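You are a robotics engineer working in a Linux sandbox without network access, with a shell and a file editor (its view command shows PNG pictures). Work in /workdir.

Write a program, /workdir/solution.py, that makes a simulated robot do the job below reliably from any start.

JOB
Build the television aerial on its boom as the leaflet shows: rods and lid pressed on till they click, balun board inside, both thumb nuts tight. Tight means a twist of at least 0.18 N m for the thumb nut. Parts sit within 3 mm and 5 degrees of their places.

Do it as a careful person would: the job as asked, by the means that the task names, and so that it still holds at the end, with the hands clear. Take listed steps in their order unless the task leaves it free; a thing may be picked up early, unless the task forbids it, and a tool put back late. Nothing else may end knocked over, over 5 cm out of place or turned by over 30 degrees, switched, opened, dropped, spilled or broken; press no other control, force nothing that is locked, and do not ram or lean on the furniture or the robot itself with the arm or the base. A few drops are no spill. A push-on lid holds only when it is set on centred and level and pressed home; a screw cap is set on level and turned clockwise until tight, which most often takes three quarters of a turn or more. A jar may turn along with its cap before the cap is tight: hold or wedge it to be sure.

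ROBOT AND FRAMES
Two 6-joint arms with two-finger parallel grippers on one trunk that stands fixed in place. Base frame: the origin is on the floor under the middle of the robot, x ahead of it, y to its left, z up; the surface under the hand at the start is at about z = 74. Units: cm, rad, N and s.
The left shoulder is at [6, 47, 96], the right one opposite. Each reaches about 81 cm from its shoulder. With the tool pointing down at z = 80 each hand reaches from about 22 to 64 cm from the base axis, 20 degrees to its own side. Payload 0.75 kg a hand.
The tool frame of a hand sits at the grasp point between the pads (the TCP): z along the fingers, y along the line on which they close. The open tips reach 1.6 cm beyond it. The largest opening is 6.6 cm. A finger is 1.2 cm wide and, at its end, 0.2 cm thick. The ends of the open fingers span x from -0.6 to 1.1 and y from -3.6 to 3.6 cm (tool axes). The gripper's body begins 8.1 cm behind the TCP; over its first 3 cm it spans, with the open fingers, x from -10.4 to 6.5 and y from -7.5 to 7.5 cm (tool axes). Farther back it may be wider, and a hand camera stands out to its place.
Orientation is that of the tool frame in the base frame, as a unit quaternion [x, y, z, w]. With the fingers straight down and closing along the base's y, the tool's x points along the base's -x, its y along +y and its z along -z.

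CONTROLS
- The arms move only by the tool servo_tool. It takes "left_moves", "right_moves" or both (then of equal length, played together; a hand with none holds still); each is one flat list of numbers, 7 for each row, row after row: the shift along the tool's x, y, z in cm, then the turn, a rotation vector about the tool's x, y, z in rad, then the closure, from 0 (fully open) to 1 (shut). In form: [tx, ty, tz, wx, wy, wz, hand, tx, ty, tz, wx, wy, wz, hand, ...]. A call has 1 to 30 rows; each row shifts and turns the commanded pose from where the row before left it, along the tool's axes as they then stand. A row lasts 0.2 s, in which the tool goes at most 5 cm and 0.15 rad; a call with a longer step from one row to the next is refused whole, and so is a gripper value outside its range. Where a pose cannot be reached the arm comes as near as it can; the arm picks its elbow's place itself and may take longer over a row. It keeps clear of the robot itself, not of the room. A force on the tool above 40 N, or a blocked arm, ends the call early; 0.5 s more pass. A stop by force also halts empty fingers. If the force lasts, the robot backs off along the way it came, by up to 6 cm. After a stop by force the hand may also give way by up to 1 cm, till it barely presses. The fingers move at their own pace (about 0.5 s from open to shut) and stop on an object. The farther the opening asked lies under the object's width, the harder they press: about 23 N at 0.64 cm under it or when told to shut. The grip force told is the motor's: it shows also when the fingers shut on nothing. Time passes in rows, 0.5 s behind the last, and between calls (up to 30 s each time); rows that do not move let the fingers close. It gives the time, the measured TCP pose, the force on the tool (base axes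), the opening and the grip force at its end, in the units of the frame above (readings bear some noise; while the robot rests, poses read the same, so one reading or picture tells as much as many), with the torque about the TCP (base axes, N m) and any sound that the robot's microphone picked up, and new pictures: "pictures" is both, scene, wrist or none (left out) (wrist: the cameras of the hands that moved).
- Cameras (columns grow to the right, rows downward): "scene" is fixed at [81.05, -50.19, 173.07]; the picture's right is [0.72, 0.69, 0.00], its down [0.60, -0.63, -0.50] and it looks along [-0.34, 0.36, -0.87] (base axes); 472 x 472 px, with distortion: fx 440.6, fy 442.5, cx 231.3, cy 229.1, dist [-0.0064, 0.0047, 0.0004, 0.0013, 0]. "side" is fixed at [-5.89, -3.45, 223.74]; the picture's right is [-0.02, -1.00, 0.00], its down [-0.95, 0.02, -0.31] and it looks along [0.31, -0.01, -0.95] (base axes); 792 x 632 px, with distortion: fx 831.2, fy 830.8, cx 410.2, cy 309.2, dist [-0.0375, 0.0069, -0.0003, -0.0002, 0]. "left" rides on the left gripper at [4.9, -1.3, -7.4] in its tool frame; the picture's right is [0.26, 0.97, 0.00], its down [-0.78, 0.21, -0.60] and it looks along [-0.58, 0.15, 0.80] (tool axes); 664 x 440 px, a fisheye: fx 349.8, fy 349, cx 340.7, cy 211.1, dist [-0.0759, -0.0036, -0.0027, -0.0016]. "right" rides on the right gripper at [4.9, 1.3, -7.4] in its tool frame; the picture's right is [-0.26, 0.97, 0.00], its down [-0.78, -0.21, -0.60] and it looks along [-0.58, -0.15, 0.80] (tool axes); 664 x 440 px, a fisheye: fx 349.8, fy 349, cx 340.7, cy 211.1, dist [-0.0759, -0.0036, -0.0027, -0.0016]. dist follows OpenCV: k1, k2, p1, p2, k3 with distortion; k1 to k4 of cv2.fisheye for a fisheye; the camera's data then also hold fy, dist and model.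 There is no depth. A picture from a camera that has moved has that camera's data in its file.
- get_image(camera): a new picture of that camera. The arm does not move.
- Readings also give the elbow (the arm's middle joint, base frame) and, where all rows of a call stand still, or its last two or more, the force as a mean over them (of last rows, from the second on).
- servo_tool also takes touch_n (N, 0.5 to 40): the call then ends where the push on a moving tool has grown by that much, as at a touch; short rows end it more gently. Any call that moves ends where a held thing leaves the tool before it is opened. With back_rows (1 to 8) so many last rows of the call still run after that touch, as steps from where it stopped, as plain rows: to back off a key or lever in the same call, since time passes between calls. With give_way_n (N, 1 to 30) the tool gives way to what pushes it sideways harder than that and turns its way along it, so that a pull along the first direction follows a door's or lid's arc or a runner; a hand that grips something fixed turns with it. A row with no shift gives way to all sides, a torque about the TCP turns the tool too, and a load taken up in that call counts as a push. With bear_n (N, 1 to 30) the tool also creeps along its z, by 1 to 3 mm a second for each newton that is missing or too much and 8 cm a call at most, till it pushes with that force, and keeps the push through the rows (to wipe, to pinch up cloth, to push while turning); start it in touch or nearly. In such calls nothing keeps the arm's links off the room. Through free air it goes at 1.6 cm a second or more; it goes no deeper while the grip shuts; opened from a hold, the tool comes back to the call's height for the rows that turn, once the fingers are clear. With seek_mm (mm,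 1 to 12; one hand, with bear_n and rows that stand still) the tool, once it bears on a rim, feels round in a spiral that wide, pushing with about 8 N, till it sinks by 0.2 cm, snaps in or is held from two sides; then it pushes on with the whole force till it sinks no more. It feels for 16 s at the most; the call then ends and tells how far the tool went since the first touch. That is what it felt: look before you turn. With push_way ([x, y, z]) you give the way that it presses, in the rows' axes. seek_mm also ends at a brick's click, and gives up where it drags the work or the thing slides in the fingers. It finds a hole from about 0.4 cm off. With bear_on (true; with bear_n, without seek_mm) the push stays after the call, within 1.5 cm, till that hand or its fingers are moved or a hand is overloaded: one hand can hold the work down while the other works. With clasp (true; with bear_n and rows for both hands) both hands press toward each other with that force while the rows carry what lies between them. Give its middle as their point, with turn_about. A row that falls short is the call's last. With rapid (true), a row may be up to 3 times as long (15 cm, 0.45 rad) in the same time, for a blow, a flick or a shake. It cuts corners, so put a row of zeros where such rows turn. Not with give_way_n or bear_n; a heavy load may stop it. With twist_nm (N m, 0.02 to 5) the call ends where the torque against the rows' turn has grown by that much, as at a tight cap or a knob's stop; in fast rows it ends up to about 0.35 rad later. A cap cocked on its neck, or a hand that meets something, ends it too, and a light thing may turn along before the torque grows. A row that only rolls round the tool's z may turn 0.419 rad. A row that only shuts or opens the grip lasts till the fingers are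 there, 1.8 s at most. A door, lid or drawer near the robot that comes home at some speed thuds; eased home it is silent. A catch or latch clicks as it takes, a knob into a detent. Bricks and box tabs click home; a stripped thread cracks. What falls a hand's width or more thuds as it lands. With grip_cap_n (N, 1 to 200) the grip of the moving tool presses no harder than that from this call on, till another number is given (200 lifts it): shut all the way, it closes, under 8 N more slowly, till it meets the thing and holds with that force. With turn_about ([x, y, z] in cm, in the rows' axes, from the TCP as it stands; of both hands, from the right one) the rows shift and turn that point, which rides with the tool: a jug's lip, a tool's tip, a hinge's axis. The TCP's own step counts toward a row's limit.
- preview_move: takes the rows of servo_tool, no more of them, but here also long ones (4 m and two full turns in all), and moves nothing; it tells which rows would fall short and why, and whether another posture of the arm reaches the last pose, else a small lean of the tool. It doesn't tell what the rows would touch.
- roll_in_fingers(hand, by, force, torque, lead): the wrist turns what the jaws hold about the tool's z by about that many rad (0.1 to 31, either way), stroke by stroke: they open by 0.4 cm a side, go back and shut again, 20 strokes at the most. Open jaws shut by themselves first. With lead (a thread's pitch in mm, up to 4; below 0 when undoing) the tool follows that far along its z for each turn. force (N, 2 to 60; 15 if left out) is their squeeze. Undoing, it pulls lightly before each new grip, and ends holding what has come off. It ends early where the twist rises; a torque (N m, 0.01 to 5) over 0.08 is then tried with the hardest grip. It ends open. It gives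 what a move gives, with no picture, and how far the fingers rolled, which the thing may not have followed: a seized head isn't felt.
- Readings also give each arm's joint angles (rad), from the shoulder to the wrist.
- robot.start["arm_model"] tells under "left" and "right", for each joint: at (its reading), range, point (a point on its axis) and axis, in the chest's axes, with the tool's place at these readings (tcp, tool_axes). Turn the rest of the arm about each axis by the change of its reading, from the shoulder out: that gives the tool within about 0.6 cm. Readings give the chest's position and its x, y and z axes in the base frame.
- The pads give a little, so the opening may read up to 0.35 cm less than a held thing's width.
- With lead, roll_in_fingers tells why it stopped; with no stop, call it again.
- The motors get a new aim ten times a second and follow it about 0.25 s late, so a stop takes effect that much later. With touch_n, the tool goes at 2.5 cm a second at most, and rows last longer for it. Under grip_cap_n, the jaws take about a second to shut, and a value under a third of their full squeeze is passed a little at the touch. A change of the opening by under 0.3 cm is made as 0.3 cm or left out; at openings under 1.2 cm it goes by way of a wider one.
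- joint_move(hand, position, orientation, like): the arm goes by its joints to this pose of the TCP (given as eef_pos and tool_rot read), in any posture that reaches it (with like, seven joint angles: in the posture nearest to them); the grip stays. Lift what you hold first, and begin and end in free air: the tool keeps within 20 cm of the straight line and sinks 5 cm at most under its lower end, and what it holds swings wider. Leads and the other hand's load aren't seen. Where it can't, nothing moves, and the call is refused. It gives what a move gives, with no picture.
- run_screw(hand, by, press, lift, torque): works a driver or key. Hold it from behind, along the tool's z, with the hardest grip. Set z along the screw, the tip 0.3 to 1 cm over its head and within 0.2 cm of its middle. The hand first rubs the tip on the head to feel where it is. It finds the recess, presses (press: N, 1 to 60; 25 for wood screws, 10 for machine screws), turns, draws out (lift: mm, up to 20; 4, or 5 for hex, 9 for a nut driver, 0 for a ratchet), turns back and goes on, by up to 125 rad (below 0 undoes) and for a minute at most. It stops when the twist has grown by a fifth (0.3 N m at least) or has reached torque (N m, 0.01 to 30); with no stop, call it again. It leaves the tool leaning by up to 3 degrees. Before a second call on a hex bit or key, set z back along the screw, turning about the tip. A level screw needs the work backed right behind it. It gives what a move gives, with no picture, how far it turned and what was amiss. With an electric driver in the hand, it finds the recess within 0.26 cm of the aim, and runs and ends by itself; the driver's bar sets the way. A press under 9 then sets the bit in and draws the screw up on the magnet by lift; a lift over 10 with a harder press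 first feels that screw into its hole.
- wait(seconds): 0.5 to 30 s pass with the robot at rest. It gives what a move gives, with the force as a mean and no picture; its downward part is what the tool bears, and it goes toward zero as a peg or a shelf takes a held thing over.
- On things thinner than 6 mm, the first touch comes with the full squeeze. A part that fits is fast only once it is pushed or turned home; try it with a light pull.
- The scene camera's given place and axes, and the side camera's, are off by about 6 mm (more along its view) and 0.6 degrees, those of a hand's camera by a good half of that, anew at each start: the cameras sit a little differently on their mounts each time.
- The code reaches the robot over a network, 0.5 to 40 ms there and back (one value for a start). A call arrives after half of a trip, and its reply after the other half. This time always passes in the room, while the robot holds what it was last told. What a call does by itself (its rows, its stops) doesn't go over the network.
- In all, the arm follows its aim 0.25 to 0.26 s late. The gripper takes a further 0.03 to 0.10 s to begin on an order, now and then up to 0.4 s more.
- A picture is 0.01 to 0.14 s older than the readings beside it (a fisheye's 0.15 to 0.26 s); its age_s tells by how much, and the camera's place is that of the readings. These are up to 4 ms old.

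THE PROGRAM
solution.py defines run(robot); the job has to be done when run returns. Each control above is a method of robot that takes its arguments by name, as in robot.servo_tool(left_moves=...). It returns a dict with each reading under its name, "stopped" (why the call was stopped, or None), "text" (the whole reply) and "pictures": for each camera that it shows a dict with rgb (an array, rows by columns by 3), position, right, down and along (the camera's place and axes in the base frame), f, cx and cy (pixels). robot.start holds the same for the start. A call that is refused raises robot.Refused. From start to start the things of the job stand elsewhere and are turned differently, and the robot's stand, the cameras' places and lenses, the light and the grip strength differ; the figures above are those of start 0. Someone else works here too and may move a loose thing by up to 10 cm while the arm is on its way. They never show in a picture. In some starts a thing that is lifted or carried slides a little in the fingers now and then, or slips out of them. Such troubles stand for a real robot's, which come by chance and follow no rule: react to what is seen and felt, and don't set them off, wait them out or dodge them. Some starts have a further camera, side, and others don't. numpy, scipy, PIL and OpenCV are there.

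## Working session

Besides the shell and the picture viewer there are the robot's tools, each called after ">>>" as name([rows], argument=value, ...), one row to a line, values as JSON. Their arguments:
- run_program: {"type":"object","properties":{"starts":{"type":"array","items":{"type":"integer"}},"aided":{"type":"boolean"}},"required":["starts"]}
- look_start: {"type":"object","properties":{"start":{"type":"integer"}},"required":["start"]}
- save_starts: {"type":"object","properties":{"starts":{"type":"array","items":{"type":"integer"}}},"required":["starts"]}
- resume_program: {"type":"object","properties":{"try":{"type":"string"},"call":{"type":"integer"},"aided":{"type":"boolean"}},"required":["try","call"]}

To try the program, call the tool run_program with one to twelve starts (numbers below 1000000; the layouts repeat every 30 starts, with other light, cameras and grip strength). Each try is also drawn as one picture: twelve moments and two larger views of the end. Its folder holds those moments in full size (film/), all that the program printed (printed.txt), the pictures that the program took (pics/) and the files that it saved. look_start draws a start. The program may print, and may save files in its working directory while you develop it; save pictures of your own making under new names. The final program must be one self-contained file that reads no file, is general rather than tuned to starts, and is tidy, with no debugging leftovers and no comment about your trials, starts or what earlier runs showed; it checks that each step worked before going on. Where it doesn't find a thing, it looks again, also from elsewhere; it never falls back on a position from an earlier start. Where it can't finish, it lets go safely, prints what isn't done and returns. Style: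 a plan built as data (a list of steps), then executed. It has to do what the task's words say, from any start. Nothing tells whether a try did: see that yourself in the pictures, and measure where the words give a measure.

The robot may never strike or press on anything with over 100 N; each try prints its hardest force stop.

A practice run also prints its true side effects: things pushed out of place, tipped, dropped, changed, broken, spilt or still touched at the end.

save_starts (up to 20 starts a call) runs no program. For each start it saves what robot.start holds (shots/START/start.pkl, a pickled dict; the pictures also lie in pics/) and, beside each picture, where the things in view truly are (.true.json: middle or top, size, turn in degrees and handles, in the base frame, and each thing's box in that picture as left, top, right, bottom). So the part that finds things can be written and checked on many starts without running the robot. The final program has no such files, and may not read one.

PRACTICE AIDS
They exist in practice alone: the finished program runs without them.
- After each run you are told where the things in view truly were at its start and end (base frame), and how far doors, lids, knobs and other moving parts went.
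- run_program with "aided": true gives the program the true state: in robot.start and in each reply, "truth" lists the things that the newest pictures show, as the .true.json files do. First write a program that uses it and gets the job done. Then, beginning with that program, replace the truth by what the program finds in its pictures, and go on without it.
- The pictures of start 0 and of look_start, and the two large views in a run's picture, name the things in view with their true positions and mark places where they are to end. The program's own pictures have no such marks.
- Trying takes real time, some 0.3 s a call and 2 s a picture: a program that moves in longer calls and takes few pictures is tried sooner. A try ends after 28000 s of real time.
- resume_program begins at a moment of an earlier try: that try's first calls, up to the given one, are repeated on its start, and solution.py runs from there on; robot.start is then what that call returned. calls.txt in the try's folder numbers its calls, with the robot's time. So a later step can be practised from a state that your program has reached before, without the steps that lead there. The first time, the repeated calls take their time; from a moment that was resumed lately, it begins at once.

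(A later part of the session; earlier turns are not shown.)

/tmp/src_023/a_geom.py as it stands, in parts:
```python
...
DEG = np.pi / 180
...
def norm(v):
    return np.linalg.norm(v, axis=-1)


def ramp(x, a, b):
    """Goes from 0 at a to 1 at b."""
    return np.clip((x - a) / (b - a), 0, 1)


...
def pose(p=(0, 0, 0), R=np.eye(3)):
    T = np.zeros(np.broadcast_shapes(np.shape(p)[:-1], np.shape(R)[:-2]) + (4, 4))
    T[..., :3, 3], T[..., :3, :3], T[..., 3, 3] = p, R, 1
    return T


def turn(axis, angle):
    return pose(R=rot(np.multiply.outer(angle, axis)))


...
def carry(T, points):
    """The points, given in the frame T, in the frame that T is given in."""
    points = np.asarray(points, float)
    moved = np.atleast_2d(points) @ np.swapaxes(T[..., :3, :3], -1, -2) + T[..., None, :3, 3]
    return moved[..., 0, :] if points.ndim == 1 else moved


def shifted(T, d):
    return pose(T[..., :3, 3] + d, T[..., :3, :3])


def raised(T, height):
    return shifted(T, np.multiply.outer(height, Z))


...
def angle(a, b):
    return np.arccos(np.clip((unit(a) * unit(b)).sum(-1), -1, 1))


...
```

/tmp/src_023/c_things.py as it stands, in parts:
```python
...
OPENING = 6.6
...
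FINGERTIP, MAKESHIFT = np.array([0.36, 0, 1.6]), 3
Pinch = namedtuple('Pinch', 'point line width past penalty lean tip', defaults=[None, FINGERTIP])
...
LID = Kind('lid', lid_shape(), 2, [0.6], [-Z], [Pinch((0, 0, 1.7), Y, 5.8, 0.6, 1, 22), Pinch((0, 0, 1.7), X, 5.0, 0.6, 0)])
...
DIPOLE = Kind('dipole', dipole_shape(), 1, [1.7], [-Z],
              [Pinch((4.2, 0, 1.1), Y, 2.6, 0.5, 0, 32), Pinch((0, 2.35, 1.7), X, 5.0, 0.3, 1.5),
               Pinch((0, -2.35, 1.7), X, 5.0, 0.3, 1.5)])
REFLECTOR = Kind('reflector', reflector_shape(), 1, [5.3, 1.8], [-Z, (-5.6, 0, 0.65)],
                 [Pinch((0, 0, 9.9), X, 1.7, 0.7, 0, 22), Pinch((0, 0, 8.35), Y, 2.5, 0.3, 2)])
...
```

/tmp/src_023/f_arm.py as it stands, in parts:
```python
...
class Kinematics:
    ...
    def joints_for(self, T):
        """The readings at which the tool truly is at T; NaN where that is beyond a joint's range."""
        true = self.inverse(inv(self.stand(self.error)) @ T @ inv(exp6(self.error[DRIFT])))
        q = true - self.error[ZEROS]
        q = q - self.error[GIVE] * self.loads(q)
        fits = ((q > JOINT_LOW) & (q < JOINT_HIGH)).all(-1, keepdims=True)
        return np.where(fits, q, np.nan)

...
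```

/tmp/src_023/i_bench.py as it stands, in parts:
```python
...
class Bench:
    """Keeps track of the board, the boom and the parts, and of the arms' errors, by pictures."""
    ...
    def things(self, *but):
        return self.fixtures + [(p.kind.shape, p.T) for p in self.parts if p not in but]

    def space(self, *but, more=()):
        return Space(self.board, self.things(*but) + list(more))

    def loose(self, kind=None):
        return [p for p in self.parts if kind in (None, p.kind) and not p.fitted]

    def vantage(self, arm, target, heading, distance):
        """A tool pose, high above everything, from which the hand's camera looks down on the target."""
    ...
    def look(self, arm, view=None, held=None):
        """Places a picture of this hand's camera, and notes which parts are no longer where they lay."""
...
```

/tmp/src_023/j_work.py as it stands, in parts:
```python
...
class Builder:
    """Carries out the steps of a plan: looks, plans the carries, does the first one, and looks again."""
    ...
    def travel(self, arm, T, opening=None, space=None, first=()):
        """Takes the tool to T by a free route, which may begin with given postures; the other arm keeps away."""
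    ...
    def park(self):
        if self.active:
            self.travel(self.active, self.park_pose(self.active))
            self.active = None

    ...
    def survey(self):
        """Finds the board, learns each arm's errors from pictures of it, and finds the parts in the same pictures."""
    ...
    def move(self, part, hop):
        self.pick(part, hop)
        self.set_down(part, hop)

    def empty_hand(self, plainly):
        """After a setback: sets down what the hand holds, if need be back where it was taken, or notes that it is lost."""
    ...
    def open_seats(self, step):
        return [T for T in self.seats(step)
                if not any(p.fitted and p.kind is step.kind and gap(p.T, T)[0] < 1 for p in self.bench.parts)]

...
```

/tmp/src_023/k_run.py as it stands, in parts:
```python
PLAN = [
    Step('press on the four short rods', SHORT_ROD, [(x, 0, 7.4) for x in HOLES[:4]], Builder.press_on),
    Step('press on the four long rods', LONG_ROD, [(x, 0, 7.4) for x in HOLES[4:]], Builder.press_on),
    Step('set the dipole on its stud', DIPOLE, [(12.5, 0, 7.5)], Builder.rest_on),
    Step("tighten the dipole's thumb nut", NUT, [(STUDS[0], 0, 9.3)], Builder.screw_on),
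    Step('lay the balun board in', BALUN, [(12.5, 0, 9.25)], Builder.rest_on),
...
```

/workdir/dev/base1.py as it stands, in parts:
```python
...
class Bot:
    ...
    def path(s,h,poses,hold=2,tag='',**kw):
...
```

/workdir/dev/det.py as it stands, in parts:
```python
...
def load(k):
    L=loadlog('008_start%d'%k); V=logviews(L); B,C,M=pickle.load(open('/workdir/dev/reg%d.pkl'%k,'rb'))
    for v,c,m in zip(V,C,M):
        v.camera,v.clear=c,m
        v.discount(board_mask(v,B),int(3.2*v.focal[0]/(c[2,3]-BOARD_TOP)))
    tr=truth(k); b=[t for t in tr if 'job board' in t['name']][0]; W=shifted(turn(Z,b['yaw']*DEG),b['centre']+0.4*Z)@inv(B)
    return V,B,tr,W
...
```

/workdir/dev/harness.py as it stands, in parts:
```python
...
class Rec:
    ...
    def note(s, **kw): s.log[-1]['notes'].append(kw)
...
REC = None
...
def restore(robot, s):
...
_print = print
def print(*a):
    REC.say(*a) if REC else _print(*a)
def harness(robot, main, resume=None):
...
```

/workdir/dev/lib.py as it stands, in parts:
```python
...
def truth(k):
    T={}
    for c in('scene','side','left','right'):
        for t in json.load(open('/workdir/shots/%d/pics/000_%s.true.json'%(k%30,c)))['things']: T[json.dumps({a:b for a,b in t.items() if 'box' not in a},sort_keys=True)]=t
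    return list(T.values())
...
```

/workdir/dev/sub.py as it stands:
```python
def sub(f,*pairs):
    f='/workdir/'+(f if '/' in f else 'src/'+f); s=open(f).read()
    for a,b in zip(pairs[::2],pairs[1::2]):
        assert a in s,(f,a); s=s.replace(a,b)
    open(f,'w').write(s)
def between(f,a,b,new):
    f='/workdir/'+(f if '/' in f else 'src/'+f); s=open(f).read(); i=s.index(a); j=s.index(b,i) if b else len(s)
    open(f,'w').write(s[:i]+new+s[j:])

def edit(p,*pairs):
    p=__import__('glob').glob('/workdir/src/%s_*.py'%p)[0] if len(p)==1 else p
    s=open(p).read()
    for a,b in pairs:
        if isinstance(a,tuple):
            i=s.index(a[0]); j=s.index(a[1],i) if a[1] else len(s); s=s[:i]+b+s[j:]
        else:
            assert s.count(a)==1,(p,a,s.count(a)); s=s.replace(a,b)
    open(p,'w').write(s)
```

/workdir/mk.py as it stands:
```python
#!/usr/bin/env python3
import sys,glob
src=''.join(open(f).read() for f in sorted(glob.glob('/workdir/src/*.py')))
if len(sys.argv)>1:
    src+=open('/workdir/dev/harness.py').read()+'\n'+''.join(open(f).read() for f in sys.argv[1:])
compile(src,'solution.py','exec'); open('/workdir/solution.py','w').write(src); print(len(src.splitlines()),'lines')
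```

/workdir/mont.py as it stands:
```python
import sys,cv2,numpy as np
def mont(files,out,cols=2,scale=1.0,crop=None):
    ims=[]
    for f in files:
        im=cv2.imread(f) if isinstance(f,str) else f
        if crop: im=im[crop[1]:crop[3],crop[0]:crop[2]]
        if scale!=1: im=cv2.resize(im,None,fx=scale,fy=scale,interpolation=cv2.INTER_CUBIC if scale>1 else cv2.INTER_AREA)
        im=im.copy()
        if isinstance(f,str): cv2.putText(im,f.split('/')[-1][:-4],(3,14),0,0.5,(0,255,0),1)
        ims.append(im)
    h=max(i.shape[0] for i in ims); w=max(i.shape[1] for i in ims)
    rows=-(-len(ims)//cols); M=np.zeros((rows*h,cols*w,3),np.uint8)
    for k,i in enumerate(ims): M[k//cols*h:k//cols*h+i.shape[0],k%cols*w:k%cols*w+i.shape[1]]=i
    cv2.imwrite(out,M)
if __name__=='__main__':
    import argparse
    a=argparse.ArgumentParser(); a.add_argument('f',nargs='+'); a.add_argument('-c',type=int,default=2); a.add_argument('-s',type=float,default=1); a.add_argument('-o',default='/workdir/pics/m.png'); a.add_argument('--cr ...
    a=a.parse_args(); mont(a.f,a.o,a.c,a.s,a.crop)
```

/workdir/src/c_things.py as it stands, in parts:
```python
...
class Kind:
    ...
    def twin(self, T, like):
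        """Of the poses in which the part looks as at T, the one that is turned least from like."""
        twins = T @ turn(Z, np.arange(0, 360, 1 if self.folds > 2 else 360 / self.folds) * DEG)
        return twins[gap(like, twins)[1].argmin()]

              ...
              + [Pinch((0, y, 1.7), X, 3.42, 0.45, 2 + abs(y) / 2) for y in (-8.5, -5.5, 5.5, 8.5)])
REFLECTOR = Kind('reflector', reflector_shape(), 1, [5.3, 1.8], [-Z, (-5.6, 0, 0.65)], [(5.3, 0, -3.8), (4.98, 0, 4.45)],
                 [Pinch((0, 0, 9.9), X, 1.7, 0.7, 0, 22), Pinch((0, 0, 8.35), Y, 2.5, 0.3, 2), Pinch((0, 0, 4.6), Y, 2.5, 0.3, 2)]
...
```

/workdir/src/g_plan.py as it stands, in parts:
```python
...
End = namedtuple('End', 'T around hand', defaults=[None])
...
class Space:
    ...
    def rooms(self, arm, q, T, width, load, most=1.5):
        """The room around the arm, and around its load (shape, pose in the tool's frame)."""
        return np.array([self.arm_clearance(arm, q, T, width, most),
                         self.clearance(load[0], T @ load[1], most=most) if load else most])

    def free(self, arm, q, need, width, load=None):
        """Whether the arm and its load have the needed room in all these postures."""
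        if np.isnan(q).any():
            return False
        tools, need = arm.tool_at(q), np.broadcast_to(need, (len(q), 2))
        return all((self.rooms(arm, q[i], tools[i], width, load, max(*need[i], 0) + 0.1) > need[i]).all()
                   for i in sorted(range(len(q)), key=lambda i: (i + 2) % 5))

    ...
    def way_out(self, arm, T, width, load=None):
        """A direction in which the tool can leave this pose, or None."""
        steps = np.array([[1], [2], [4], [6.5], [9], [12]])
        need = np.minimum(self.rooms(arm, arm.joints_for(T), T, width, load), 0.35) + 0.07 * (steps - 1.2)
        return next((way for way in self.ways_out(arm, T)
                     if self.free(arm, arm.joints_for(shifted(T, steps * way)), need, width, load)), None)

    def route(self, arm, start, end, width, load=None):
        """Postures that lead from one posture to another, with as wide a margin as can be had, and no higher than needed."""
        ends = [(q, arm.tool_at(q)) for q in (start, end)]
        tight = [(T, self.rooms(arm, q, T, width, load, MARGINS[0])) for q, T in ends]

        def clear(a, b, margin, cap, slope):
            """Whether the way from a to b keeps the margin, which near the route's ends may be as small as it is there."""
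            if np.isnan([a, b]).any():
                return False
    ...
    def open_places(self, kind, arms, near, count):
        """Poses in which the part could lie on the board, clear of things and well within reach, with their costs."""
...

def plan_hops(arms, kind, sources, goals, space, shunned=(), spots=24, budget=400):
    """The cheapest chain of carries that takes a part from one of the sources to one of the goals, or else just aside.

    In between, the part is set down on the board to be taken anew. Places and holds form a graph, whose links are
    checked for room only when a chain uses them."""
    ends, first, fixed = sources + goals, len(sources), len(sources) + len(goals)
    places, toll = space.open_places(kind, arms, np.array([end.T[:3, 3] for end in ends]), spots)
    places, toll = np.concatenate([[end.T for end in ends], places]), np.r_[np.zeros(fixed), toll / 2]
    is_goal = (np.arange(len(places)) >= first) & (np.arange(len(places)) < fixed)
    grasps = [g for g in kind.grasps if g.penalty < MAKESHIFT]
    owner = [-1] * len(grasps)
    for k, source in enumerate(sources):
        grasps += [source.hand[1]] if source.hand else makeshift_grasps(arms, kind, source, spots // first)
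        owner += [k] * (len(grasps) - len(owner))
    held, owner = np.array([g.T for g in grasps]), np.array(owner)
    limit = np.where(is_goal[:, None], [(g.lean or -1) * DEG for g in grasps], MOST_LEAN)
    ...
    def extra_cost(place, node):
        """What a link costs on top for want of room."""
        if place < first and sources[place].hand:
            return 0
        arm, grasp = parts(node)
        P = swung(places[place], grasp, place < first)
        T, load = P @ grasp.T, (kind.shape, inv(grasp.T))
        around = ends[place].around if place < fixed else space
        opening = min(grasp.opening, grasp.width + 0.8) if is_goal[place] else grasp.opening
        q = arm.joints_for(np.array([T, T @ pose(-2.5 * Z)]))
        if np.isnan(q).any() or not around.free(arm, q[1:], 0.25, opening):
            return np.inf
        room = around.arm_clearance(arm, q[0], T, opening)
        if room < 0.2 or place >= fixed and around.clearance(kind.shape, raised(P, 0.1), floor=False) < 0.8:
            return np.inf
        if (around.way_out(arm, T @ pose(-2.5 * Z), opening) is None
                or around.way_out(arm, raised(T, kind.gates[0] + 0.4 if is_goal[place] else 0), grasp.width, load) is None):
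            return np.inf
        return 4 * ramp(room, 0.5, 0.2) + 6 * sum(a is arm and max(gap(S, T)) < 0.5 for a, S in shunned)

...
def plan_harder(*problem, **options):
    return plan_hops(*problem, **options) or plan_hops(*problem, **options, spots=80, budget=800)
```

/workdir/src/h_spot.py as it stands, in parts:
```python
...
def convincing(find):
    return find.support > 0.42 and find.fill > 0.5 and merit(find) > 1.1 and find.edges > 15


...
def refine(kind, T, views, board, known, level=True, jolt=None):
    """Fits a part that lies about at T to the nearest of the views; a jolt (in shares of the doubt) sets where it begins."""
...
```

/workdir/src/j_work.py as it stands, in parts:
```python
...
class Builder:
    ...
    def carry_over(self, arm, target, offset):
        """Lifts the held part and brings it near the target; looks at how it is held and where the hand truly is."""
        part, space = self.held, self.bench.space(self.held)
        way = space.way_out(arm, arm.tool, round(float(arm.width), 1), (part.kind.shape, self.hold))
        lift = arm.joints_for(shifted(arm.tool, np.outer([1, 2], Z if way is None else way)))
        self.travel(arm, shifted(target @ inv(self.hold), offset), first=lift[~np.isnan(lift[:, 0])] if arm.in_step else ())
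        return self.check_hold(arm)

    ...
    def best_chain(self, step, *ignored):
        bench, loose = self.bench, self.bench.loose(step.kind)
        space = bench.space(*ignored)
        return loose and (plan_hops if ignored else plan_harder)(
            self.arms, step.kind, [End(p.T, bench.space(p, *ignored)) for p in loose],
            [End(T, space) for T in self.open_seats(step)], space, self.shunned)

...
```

View /workdir/pics/m.png

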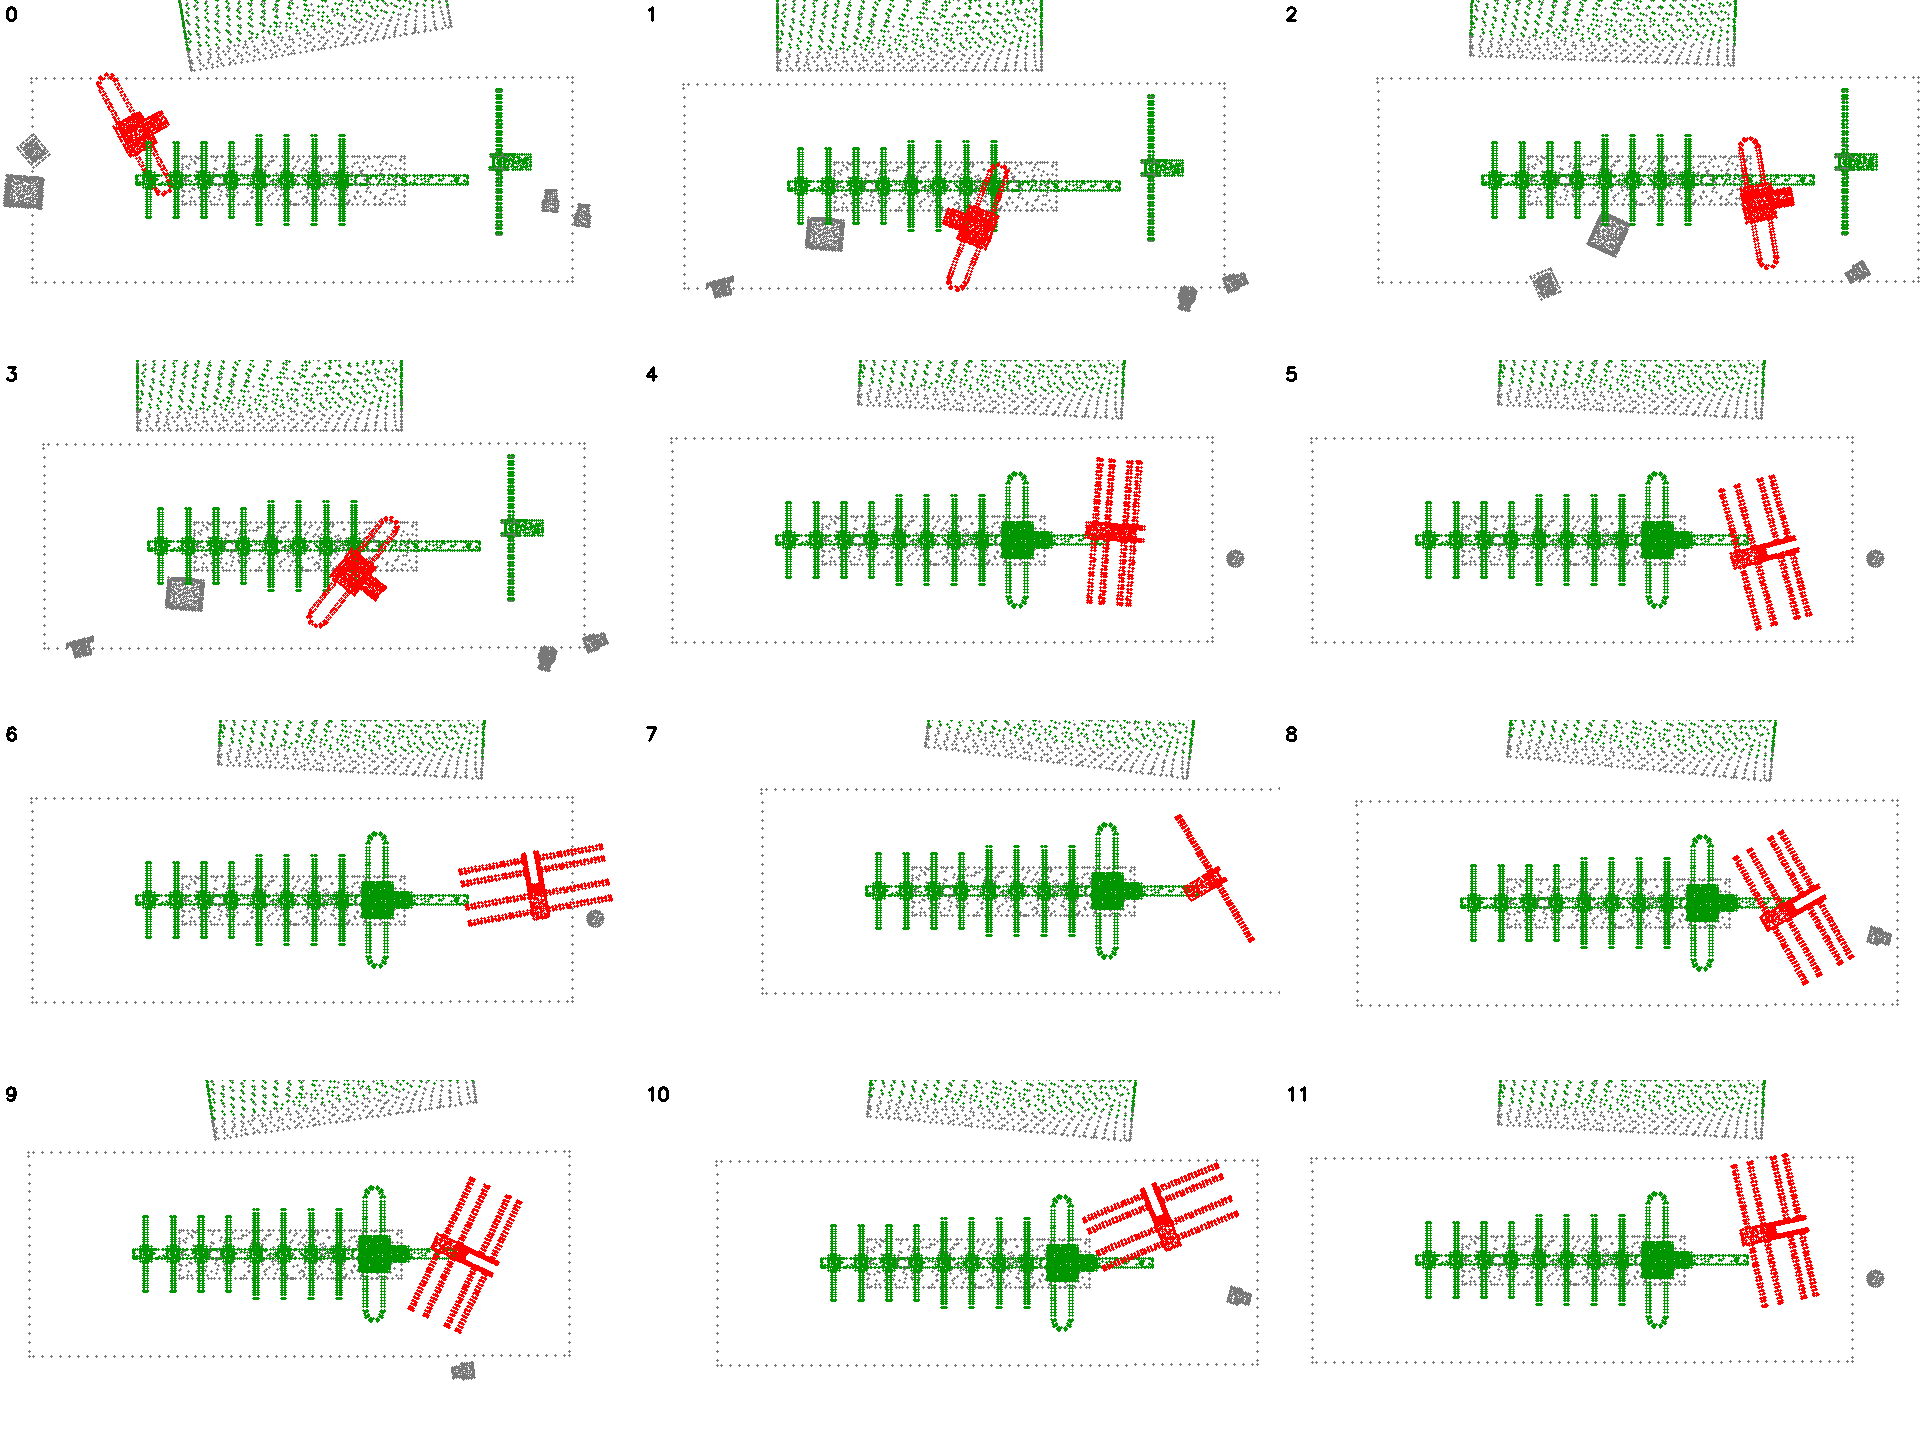

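```bash
cd /workdir && export OMP_NUM_THREADS=1 && cat > /tmp/w.py <<'E'
exec(open('/workdir/dev/lib.py').read())
class R: start=None
BAD=pickle.load(open('/tmp/bad_dipole.pkl','rb'))
kind=REFLECTOR
_print(Counter((g.width,g.penalty,round(g.T[2,3])) for g in kind.grasps if g.penalty<3))
for g in kind.grasps:
    if g.penalty<3: _print(g.width,g.T[:3,3].round(1),g.T[:3,2].round(2),g.T[:3,0].round(1),[int(angle((r@g.T)[:3,2],-Z)/DEG) for r in kind.rests])
for i in (5,6,10,11):
    b=restore(R,BAD[i]); step=next(st for st in PLAN if b.open_seats(st)); part=b.bench.loose(kind)[0]; sp=b.bench.space(part)
    P,c=sp.open_places(kind,b.arms,part.T[None,:3,3],24); _print(i,len(P),Counter((tuple(p[:2,3].round(-1)),round(p[2,2],1)) for p in P).most_common(12))
    for bud in (400,3000):
        t=time.time(); ch=plan_hops(b.arms,kind,[End(part.T,sp)],[End(T,sp) for T in b.open_seats(step)],sp,budget=bud); _print(bud,ch and len(ch.hops),time.time()-t)
E
python /tmp/w.py
```

```text
Counter({(1.7, 0, 11): 16, (2.5, 2, 5): 16, (2.5, 2, 8): 12, (2.5, 2, 4): 12, (1.7, 0, 10): 6, (2.5, 2, 9): 4, (2.5, 2, 6): 4})
1.7 [ 0.   0.5 10.8] [ 0.   -0.77 -0.64] [ 0.   0.6 -0.8] [50, 94, 68, 115]
1.7 [-0.   0.9 10.2] [ 0.   -0.77 -0.64] [ 0.  -0.6  0.8] [50, 94, 68, 115]
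1.7 [ 0.   0.3 10.8] [ 0.   -0.64 -0.77] [ 0.   0.8 -0.6] [40, 95, 63, 120]
1.7 [-0.   0.9 10.4] [ 0.   -0.64 -0.77] [ 0.  -0.8  0.6] [40, 95, 63, 120]
1.7 [ 0.   0.1 10.9] [ 0.   -0.5  -0.87] [ 0.   0.9 -0.5] [30, 95, 59, 125]
1.7 [-0.   0.8 10.5] [ 0.   -0.5  -0.87] [ 0.  -0.9  0.5] [30, 95, 59, 125]
1.7 [ 0.  -0.  10.9] [ 0.   -0.34 -0.94] [ 0.   0.9 -0.3] [19, 96, 56, 128]
1.7 [-0.   0.6 10.6] [ 0.   -0.34 -0.94] [ 0.  -0.9  0.3] [19, 96, 56, 128]
1.7 [ 0.  -0.2 10.8] [ 0.   -0.17 -0.98] [ 0.   1.  -0.2] [9, 96, 54, 131]
1.7 [-0.   0.5 10.7] [ 0.   -0.17 -0.98] [ 0.  -1.   0.2] [9, 96, 54, 131]
1.7 [ 0.  -0.4 10.8] [ 0. -0. -1.] [ 0.  1. -0.] [0, 96, 54, 131]
1.7 [-0.   0.4 10.8] [ 0. -0. -1.] [ 0. -1.  0.] [0, 96, 54, 131]
1.7 [ 0.  -0.5 10.7] [ 0.    0.17 -0.98] [0.  1.  0.2] [9, 96, 54, 131]
1.7 [-0.   0.2 10.8] [ 0.    0.17 -0.98] [ 0.  -1.  -0.2] [9, 96, 54, 131]
1.7 [ 0.  -0.6 10.6] [ 0.    0.34 -0.94] [0.  0.9 0.3] [20, 96, 56, 128]
1.7 [-0.   0.  10.9] [ 0.    0.34 -0.94] [ 0.  -0.9 -0.3] [20, 96, 56, 128]
1.7 [ 0.  -0.8 10.5] [ 0.    0.5  -0.87] [0.  0.9 0.5] [30, 95, 59, 125]
1.7 [-0.  -0.1 10.9] [ 0.    0.5  -0.87] [ 0.  -0.9 -0.5] [30, 95, 59, 125]
1.7 [ 0.  -0.9 10.4] [ 0.    0.64 -0.77] [0.  0.8 0.6] [39, 95, 63, 120]
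1.7 [-0.  -0.3 10.8] [ 0.    0.64 -0.77] [ 0.  -0.8 -0.6] [39, 95, 63, 120]
1.7 [ 0.  -0.9 10.2] [ 0.    0.77 -0.64] [0.  0.6 0.8] [49, 94, 68, 115]
1.7 [-0.  -0.5 10.8] [ 0.    0.77 -0.64] [ 0.  -0.6 -0.8] [49, 94, 68, 115]
2.5 [-1.3  0.   8.2] [0.94 0.   0.34] [ 0.3  0.  -0.9] [110, 153, 55, 21]
2.5 [-1.3  0.   8.5] [0.98 0.   0.17] [ 0.2  0.  -1. ] [100, 163, 45, 31]
2.5 [-1.2 -0.   7.8] [0.98 0.   0.17] [-0.2  0.   1. ] [100, 163, 45, 31]
2.5 [-1.3  0.   8.7] [1. 0. 0.] [ 0.  0. -1.] [90, 173, 35, 41]
2.5 [-1.3 -0.   8. ] [1. 0. 0.] [-0.  0.  1.] [90, 173, 35, 41]
2.5 [-1.2  0.   8.9] [ 0.98  0.   -0.17] [-0.2  0.  -1. ] [80, 176, 25, 51]
2.5 [-1.3 -0.   8.2] [ 0.98  0.   -0.17] [0.2 0.  1. ] [80, 176, 25, 51]
2.5 [-1.3 -0.   8.5] [ 0.94  0.   -0.34] [0.3 0.  0.9] [70, 166, 15, 61]
2.5 [1.3 0.  8.5] [-0.94  0.   -0.34] [-0.3  0.   0.9] [70, 26, 124, 158]
2.5 [1.3 0.  8.2] [-0.98  0.   -0.17] [-0.2  0.   1. ] [80, 16, 134, 148]
2.5 [ 1.2 -0.   8.9] [-0.98  0.   -0.17] [ 0.2  0.  -1. ] [80, 16, 134, 148]
2.5 [1.3 0.  8. ] [-1.  0. -0.] [-0.  0.  1.] [89, 6, 144, 138]
2.5 [ 1.3 -0.   8.7] [-1.  0. -0.] [ 0.  0. -1.] [89, 6, 144, 138]
2.5 [1.2 0.  7.8] [-0.98  0.    0.17] [0.2 0.  1. ] [99, 3, 154, 128]
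2.5 [ 1.3 -0.   8.5] [-0.98  0.    0.17] [-0.2  0.  -1. ] [99, 3, 154, 128]
2.5 [ 1.3 -0.   8.2] [-0.94  0.    0.34] [-0.3  0.  -0.9] [110, 13, 164, 118]
2.5 [-1.3  0.   4.3] [0.87 0.   0.5 ] [ 0.5  0.  -0.9] [120, 143, 65, 11]
2.5 [-1.3  0.   4.5] [0.94 0.   0.34] [ 0.3  0.  -0.9] [110, 153, 55, 21]
2.5 [-1.1 -0.   3.8] [0.94 0.   0.34] [-0.3  0.   0.9] [110, 153, 55, 21]
2.5 [-1.3  0.   4.7] [0.98 0.   0.17] [ 0.2  0.  -1. ] [100, 163, 45, 31]
2.5 [-1.2 -0.   4. ] [0.98 0.   0.17] [-0.2  0.   1. ] [100, 163, 45, 31]
2.5 [-1.3  0.   5. ] [1. 0. 0.] [ 0.  0. -1.] [90, 173, 35, 41]
2.5 [-1.3 -0.   4.2] [1. 0. 0.] [-0.  0.  1.] [90, 173, 35, 41]
2.5 [-1.2  0.   5.2] [ 0.98  0.   -0.17] [-0.2  0.  -1. ] [80, 176, 25, 51]
2.5 [-1.3 -0.   4.5] [ 0.98  0.   -0.17] [0.2 0.  1. ] [80, 176, 25, 51]
2.5 [-1.1  0.   5.4] [ 0.94  0.   -0.34] [-0.3  0.  -0.9] [70, 166, 15, 61]
2.5 [-1.3 -0.   4.7] [ 0.94  0.   -0.34] [0.3 0.  0.9] [70, 166, 15, 61]
2.5 [-0.9  0.   5.6] [ 0.87  0.   -0.5 ] [-0.5  0.  -0.9] [60, 156, 5, 71]
2.5 [-1.3 -0.   4.9] [ 0.87  0.   -0.5 ] [0.5 0.  0.9] [60, 156, 5, 71]
2.5 [-0.8  0.   5.7] [ 0.77  0.   -0.64] [-0.6  0.  -0.8] [50, 146, 4, 81]
2.5 [-1.2 -0.   5.2] [ 0.77  0.   -0.64] [0.6 0.  0.8] [50, 146, 4, 81]
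2.5 [-1.1 -0.   5.4] [ 0.64  0.   -0.77] [0.8 0.  0.6] [40, 136, 14, 91]
2.5 [1.1 0.  5.4] [-0.64  0.   -0.77] [-0.8  0.   0.6] [39, 56, 94, 171]
2.5 [1.2 0.  5.2] [-0.77  0.   -0.64] [-0.6  0.   0.8] [49, 46, 104, 178]
2.5 [ 0.8 -0.   5.7] [-0.77  0.   -0.64] [ 0.6  0.  -0.8] [49, 46, 104, 178]
2.5 [1.3 0.  4.9] [-0.87  0.   -0.5 ] [-0.5  0.   0.9] [59, 36, 114, 168]
2.5 [ 0.9 -0.   5.6] [-0.87  0.   -0.5 ] [ 0.5  0.  -0.9] [59, 36, 114, 168]
2.5 [1.3 0.  4.7] [-0.94  0.   -0.34] [-0.3  0.   0.9] [70, 26, 124, 158]
2.5 [ 1.1 -0.   5.4] [-0.94  0.   -0.34] [ 0.3  0.  -0.9] [70, 26, 124, 158]
2.5 [1.3 0.  4.5] [-0.98  0.   -0.17] [-0.2  0.   1. ] [80, 16, 134, 148]
2.5 [ 1.2 -0.   5.2] [-0.98  0.   -0.17] [ 0.2  0.  -1. ] [80, 16, 134, 148]
2.5 [1.3 0.  4.2] [-1.  0. -0.] [-0.  0.  1.] [89, 6, 144, 138]
2.5 [ 1.3 -0.   5. ] [-1.  0. -0.] [ 0.  0. -1.] [89, 6, 144, 138]
2.5 [1.2 0.  4. ] [-0.98  0.    0.17] [0.2 0.  1. ] [99, 3, 154, 128]
2.5 [ 1.3 -0.   4.7] [-0.98  0.    0.17] [-0.2  0.  -1. ] [99, 3, 154, 128]
2.5 [1.1 0.  3.8] [-0.94  0.    0.34] [0.3 0.  0.9] [110, 13, 164, 118]
2.5 [ 1.3 -0.   4.5] [-0.94  0.    0.34] [-0.3  0.  -0.9] [110, 13, 164, 118]
2.5 [ 1.3 -0.   4.3] [-0.87  0.    0.5 ] [-0.5  0.  -0.9] [120, 23, 174, 108]
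5 486 [(((np.float64(40.0), np.float64(-30.0)), np.float64(1.0)), 52), (((np.float64(50.0), np.float64(-30.0)), np.float64(1.0)), 35), (((np.float64(50.0), np.float64(-40.0)), np.float64(1.0)), 35), (((np.float64(40.0), np.float64(-30.0)), np.float64(-0.7)), 31), (((np.float64(40.0), np.float64(-30.0)), np.float64(0.6)), 29), (((np.float64(40.0), np.float64(-30.0)), np.float64(-0.1)), 24), (((np.float64(50.0), np.float64(-30.0)), np.float64(-0.7)), 23), (((np.float64(50.0), np.float64(-30.0)), np.float64(0.6)), 21), (((np.float64(40.0), np.float64(-40.0)), np.float64(0.6)), 21), (((np.float64(30.0), np.float64(10.0)), np.float64(1.0)), 21), (((np.float64(40.0), np.float64(-40.0)), np.float64(-0.7)), 20), (((np.float64(50.0), np.float64(-30.0)), np.float64(-0.1)), 19)]
400 3 0.6278424263000488
3000 3 0.6155977249145508
6 554 [(((np.float64(50.0), np.float64(-30.0)), np.float64(1.0)), 92), (((np.float64(50.0), np.float64(-30.0)), np.float64(-0.7)), 41), (((np.float64(50.0), np.float64(-30.0)), np.float64(0.6)), 39), (((np.float64(50.0), np.float64(-40.0)), np.float64(1.0)), 38), (((np.float64(50.0), np.float64(-40.0)), np.float64(0.6)), 36), (((np.float64(50.0), np.float64(-40.0)), np.float64(-0.7)), 36), (((np.float64(50.0), np.float64(-40.0)), np.float64(-0.1)), 33), (((np.float64(50.0), np.float64(-30.0)), np.float64(-0.1)), 32), (((np.float64(60.0), np.float64(-40.0)), np.float64(1.0)), 23), (((np.float64(30.0), np.float64(10.0)), np.float64(1.0)), 21), (((np.float64(30.0), np.float64(-0.0)), np.float64(1.0)), 17), (((np.float64(30.0), np.float64(-20.0)), np.float64(1.0)), 17)]
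400 3 0.40930914878845215
3000 3 0.38866662979125977
10 439 [(((np.float64(60.0), np.float64(-40.0)), np.float64(1.0)), 60), (((np.float64(50.0), np.float64(-40.0)), np.float64(1.0)), 34), (((np.float64(60.0), np.float64(-40.0)), np.float64(-0.7)), 33), (((np.float64(60.0), np.float64(-40.0)), np.float64(0.6)), 30), (((np.float64(60.0), np.float64(-40.0)), np.float64(-0.1)), 28), (((np.float64(50.0), np.float64(-40.0)), np.float64(-0.7)), 26), (((np.float64(30.0), np.float64(-0.0)), np.float64(1.0)), 25), (((np.float64(30.0), np.float64(10.0)), np.float64(1.0)), 24), (((np.float64(50.0), np.float64(-40.0)), np.float64(0.6)), 20), (((np.float64(50.0), np.float64(-40.0)), np.float64(-0.1)), 18), (((np.float64(60.0), np.float64(-30.0)), np.float64(1.0)), 11), (((np.float64(50.0), np.float64(-30.0)), np.float64(-0.1)), 10)]
400 3 0.5244030952453613
3000 3 0.47547388076782227
11 518 [(((np.float64(50.0), np.float64(-30.0)), np.float64(1.0)), 92), (((np.float64(50.0), np.float64(-30.0)), np.float64(-0.7)), 43), (((np.float64(50.0), np.float64(-40.0)), np.float64(0.6)), 34), (((np.float64(50.0), np.float64(-40.0)), np.float64(-0.7)), 34), (((np.float64(50.0), np.float64(-30.0)), np.float64(0.6)), 32), (((np.float64(50.0), np.float64(-40.0)), np.float64(1.0)), 31), (((np.float64(50.0), np.float64(-30.0)), np.float64(-0.1)), 30), (((np.float64(50.0), np.float64(-40.0)), np.float64(-0.1)), 26), (((np.float64(30.0), np.float64(10.0)), np.float64(1.0)), 21), (((np.float64(60.0), np.float64(-30.0)), np.float64(1.0)), 20), (((np.float64(60.0), np.float64(-30.0)), np.float64(0.6)), 18), (((np.float64(30.0), np.float64(-0.0)), np.float64(1.0)), 17)]
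400 3 0.5884768962860107
3000 3 0.7084894180297852
```

```bash
cd /workdir && export OMP_NUM_THREADS=1 && python - <<'E'
exec(open('/workdir/dev/lib.py').read())
C=Counter()
for k in range(30):
    for t in {(t['name'],tuple(t.get('centre',()))):t for t in truth(k)}.values(): C[t['name'],round(t.get('tilt',0)/10)*10]+=1
_print(sorted(C.items()))
import sys; sys.path.append('dev')
from sub import edit
edit('c',("[-Z, (-5.6, 0, 0.65)], [(5.3, 0, -3.8)","[-Z], [(-5.6, 0, 0.65), (5.3, 0, -3.8)"))
edit('g',
("""    def route(self, arm, start""","""    def lift(self, arm, T, width, load):
        \"\"\"The shifts by which a part is best lifted, if need be sideways from under something; or None.\"\"\"
        way = self.way_out(arm, T, width, load)
        if way is not None:
            return np.outer([1, 2], way)
        least = np.minimum(self.rooms(arm, arm.joints_for(T), T, width, load), 0.3) - 0.03
        ways = list(carry(turn(Z, np.arange(12) * np.pi / 6), -X))
        for length in (3, 6, 9, 12):
            shifts = {tuple(way): np.outer(np.arange(0, length + 1, 1.5), way) + 0.7 * Z for way in ways}
            ways = [way for way, d in shifts.items() if self.free(arm, arm.joints_for(shifted(T, d[-3:])), least, width, load)]
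            for way in ways:
                if self.way_out(arm, shifted(T, shifts[way][-1]), width, load) is not None:
                    return shifts[way]
        return None

    def route(self, arm, start"""),
("""        if (around.way_out(arm, T @ pose(-2.5 * Z), opening) is None
                or around.way_out(arm, raised(T, kind.gates[0] + 0.4 if is_goal[place] else 0), grasp.width, load) is None):
            return np.inf
        return 4 * ramp(room, 0.5, 0.2) + 6""","""        if around.way_out(arm, T @ pose(-2.5 * Z), opening) is None:
            return np.inf
        caged = around.way_out(arm, raised(T, kind.gates[0] + 0.4 if is_goal[place] else 0), grasp.width, load) is None
        if caged and not (harder and place < first and around.lift(arm, T, grasp.width, load) is not None):
            return np.inf
        return 4 * ramp(room, 0.5, 0.2) + 2 * caged + 6"""),
("shunned=(), spots=24, budget=400):","shunned=(), harder=False):"),
("""    ends, first, fixed = sources + goals, len(sources), len(sources) + len(goals)
""","""    ends, first, fixed = sources + goals, len(sources), len(sources) + len(goals)
    spots, budget = (80, 800) if harder else (24, 400)
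"""),
("spots=80, budget=800)","harder=True)"))
edit('j',
("""        way = space.way_out(arm, arm.tool, round(float(arm.width), 1), (part.kind.shape, self.hold))
        lift = arm.joints_for(shifted(arm.tool, np.outer([1, 2], Z if way is None else way)))
""","""        shifts = space.lift(arm, arm.tool, round(float(arm.width), 1), (part.kind.shape, self.hold))
        lift = arm.joints_for(shifted(arm.tool, np.outer([1, 2], Z) if shifts is None else shifts))
"""),
("        space = bench.space(*ignored)\n","        space = bench.space(*ignored, *loose if len(loose) == 1 else ())\n"))
E
(timeout 570 python dev/dropcov.py 36 dipole reflector > /tmp/o1 2>&1 & timeout 570 python dev/dropcov.py 30 lid thumb balun > /tmp/o2 2>&1; wait); cat /tmp/o1 /tmp/o2
```

```text
[(('aerial boom', 0), 30), (('balun board', 0), 22), (('balun board', 10), 3), (('balun board', 20), 5), (('blue job board', 0), 30), (('dipole', 0), 30), (('dipole lid', 0), 22), (('dipole lid', 10), 6), (('dipole lid', 20), 2), (('long director rod', 0), 35), (('long director rod', 80), 4), (('long director rod', 90), 78), (('long director rod', 100), 1), (('long director rod', 120), 1), (('long director rod', 180), 1), (('reflector grid', 0), 30), (('short director rod', 0), 8), (('short director rod', 70), 4), (('short director rod', 80), 4), (('short director rod', 90), 96), (('short director rod', 100), 1), (('short director rod', 120), 2), (('short director rod', 180), 5), (('thumb nut', 0), 1), (('thumb nut', 70), 5), (('thumb nut', 90), 47), (('thumb nut', 100), 3), (('thumb nut', 180), 4)]
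   0 dipole rest 1 [ 3.3 -6.7 -0. ] tilt 8 head 69 cleared: None
dipole 332 [((0, 1), 3), ((0, 2), 10), ((0, 3), 1), ((1, 0), 1), ((1, 2), 3), ((1, 3), 13), ((1, 4), 3), ((1, 5), 2)] 96 s
   1 reflector rest 1 [27.9 -0.7 -0. ] tilt 0 head 119 cleared: None
reflector 334 [((0, 1), 6), ((1, 0), 1), ((1, 2), 6), ((1, 3), 9), ((2, 1), 7), ((2, 2), 2), ((3, 2), 5)] 46 s
   0 lid rest 2 [-2.2 -7.7  0. ] tilt 0 head 124 cleared: None
lid 288 [((0, 1), 1), ((0, 2), 4), ((0, 3), 1), ((1, 3), 7), ((1, 4), 6), ((2, 0), 1), ((2, 2), 1), ((2, 3), 2), ((3, 2), 1), ((3, 3), 6)] 69 s
   1 thumb nut rest 1 [-8.1 -9.9  0. ] tilt 0 head 97 cleared: None
thumb nut 1296 [((0, 1), 9), ((0, 2), 2), ((1, 0), 1), ((1, 2), 4), ((1, 3), 3), ((2, 2), 1), ((2, 3), 7), ((2, 4), 3)] 69 s
   2 balun board rest 3 [  2.1 -10.   -0. ] tilt 0 head -34 cleared: None
   3 balun board rest 1 [ 5.6 -8.3 -0. ] tilt 0 head 98 cleared: None
balun board 220 [((0, 1), 4), ((0, 2), 5), ((1, 0), 1), ((1, 3), 6), ((1, 4), 2), ((2, 3), 2), ((3, 0), 1), ((3, 4), 6), ((3, 5), 1), ((3, 6), 2)] 56 s
```

```bash
cd /workdir && export OMP_NUM_THREADS=1 && python dev/why2.py /tmp/bad_lid.pkl 0 1 2 3
```

```text
0 lid {'reach': 54, 'room': 50} aside False [38. -4. 77.]
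1 thumb nut {'room': 250, 'reach': 290} aside False [36. 13. 76.]
2 balun board {'room': 27, 'reach': 35} aside False [36.  0. 77.]
3 balun board {'room': 60, 'reach': 44} aside False [38. -3. 77.]
```

View /workdir/pics/m.png

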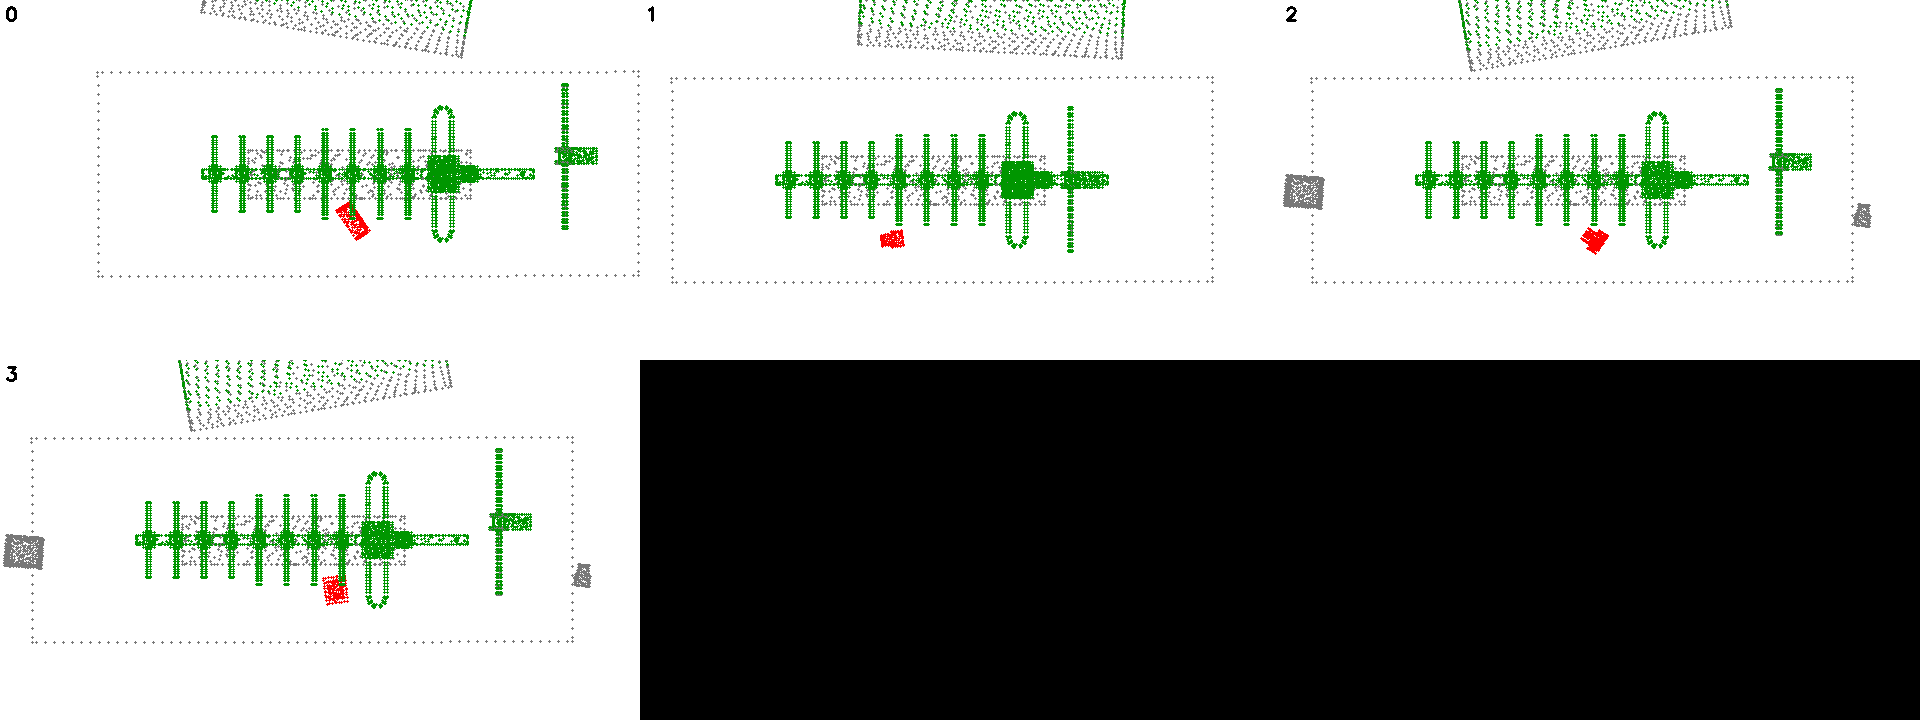

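```bash
cd /workdir && export OMP_NUM_THREADS=1 && python - <<'E'
import sys; sys.path.append('dev')
from sub import edit
edit('c',
("Pinch((0, 0, 2.5), Y, 2.56, 0.25, 2.5)])","Pinch((0, 0, 2.5), Y, 2.56, 0.25, 2.5), Pinch((0, 0, 1.7), Z, 3.4, 0.45, MAKESHIFT)])"),
("Pinch((0, 0, 1.3), X, 5.0, 0.4, 1.5)])","""Pinch((0, 0, 1.3), X, 5.0, 0.4, 1.5)]
           + [Pinch((x, y, 1.3), Z, 2.6, 0.7, MAKESHIFT) for x, y in ((2.35, 0), (0, 2.75))])"""),
("Pinch((0, 0, 0.1), Y, 4.3, 0.5, 2)])","Pinch((0, 0, 0.1), Y, 4.3, 0.5, 2), Pinch((0, 0, 1.1), Z, 2.2, 0.2, MAKESHIFT)])"))
edit('g',("if abs((P @ g.T)[2, 1]) < 0.3 else [0])]","if g.width < 1 and abs((P @ g.T)[2, 1]) < 0.3 else [0])]"),
("The few best holds on a bare rod that can be had where the part lies.","The few best of the makeshift holds that can be had where the part lies; a bare rod may be taken askew."))
E
python dev/why2.py /tmp/bad_lid.pkl 0 1 2 3
cat > dev/flip.py <<'E'
# practice: put parts into odd rests with the planner, take pictures, and bring them back
_pe = Bench.place_exactly
def keep_rest(bench, part, view):
    f = refine(part.kind, part.T, [view], bench.board, bench.things(part)); f = refine(part.kind, f.T, [view], bench.board, bench.things(part))
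    print('  kept', f[1:]); REC.note(part=(part.kind.name, f.T))
    if convincing(f): part.T = part.kind.twin(f.T, part.T)
    return True
def bring(b, part, r):
    kind = part.kind; rest = kind.rests[r]
    for _ in range(7):
        if angle(part.T[2, :3] , rest[2, :3]) < .4 or kind.folds == 2 and angle(part.T[2, :3] * [-1, -1, 1], rest[2, :3]) < .4: return
        sp = b.bench.space(part); P, c = sp.open_places(kind, b.arms, part.T[None, :3, 3], 12); m = angle(P[:, 2, :3], rest[2, :3]) < .1; P, c = P[m], c[m]
        P = P[np.argsort(c + np.random.default_rng(0).random(len(c)))[:60]]
        G = kind.grasps; kind.grasps = [g._replace(lean=60) for g in G]
        ch = plan_harder(b.arms, kind, [End(part.T, sp)], [End(T, sp) for T in P], sp); kind.grasps = G
        if not ch: print('no chain'); return
        try: b.move(part, ch.hops[0])
        except Setback as e:
            print('setback', e)
            if b.held: b.empty_hand(False)
def views(b, part):
    arm = min(b.arms, key=lambda a: norm(a.shoulder - part.T[:3, 3]))
    for h in (-20, 100):
        b.travel(arm, b.bench.vantage(arm, part.T[:3, 3], h, 29), OPENING); b.bench.look(arm); REC.note(far=(part.kind.name, part.T)); print('  far view', part.kind.name)
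def main(robot):
    Bench.place_exactly = keep_rest
    b = Builder(robot, PLAN); b.survey()
    for kind, seq in ((LID, (2, 1, 3, 0)), (DIPOLE, (1, 0)), (REFLECTOR, (1, 0, 2, 0))):
        part = b.bench.loose(kind)[0]
        for r in seq:
            print('BRING', kind.name, r); bring(b, part, r); views(b, part)
    b.park()
def run(robot): harness(robot, main)
E
./mk.py dev/flip.py; grep -n "" survey.txt | sed -n 1,12p | cut -c1-200
```

```text
0 lid {'reach': 199, 'room': 105, 'load out': 1, 'ok': 7} aside True [38. -4. 77.]
1 thumb nut {'room': 268, 'reach': 316, 'ok': 8} aside True [36. 13. 76.]
2 balun board {'room': 32, 'reach': 74} aside False [36.  0. 77.]
3 balun board {'room': 60, 'reach': 44} aside False [38. -3. 77.]
2272 lines
1:--- 0 [('scene', (472, 472), [81.05, -50.19, 173.07]), ('side', (632, 792), [-5.89, -3.45, 223.74])] [27.93, 7.74, 105.56] [29.34, -19.74, 110.88] [-0.02, -0.01, 95.98]
2:   aerial boo [46.0, -2.5, 80.0] [55.2, 8.0, 10.5] -90.0 0 [74.8, 85.3] 
3:   balun boar [37.0, 32.7, 75.9] [3.5, 4.3, 2.2] 122.0 0 [74.8, 77.0] 
4:   blue job b [46.0, -2.5, 74.4] [90.0, 34.0, 0.8] -90.0 0 [74.0, 74.8] 
5:   dipole     [55.0, 36.2, 76.2] [8.2, 22.6, 2.8] 119.0 0 [74.8, 77.6] 
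6:   dipole lid [34.2, 23.5, 76.1] [5.0, 5.8, 2.6] 21.0 0 [74.8, 77.4] 
7:   long direc [56.7, -47.1, 75.7] [1.8, 14.8, 3.1] 77.0 90 [74.8, 76.6] 
8:   long direc [57.7, -2.8, 75.7] [1.8, 14.8, 3.1] 143.0 90 [74.8, 76.6] 
9:   long direc [59.7, -18.5, 76.3] [1.8, 14.8, 3.1] 0.0 0 [74.8, 77.9] 
10:   long direc [60.9, 16.0, 75.7] [1.8, 14.8, 3.1] -5.0 90 [74.8, 76.6] 
11:   reflector  [49.0, -37.3, 80.2] [6.7, 24.0, 10.9] -90.0 0 [74.8, 85.7] 
12:   short dire [31.9, -9.2, 75.7] [1.8, 12.5, 3.1] -96.0 90 [74.8, 76.6] 
```

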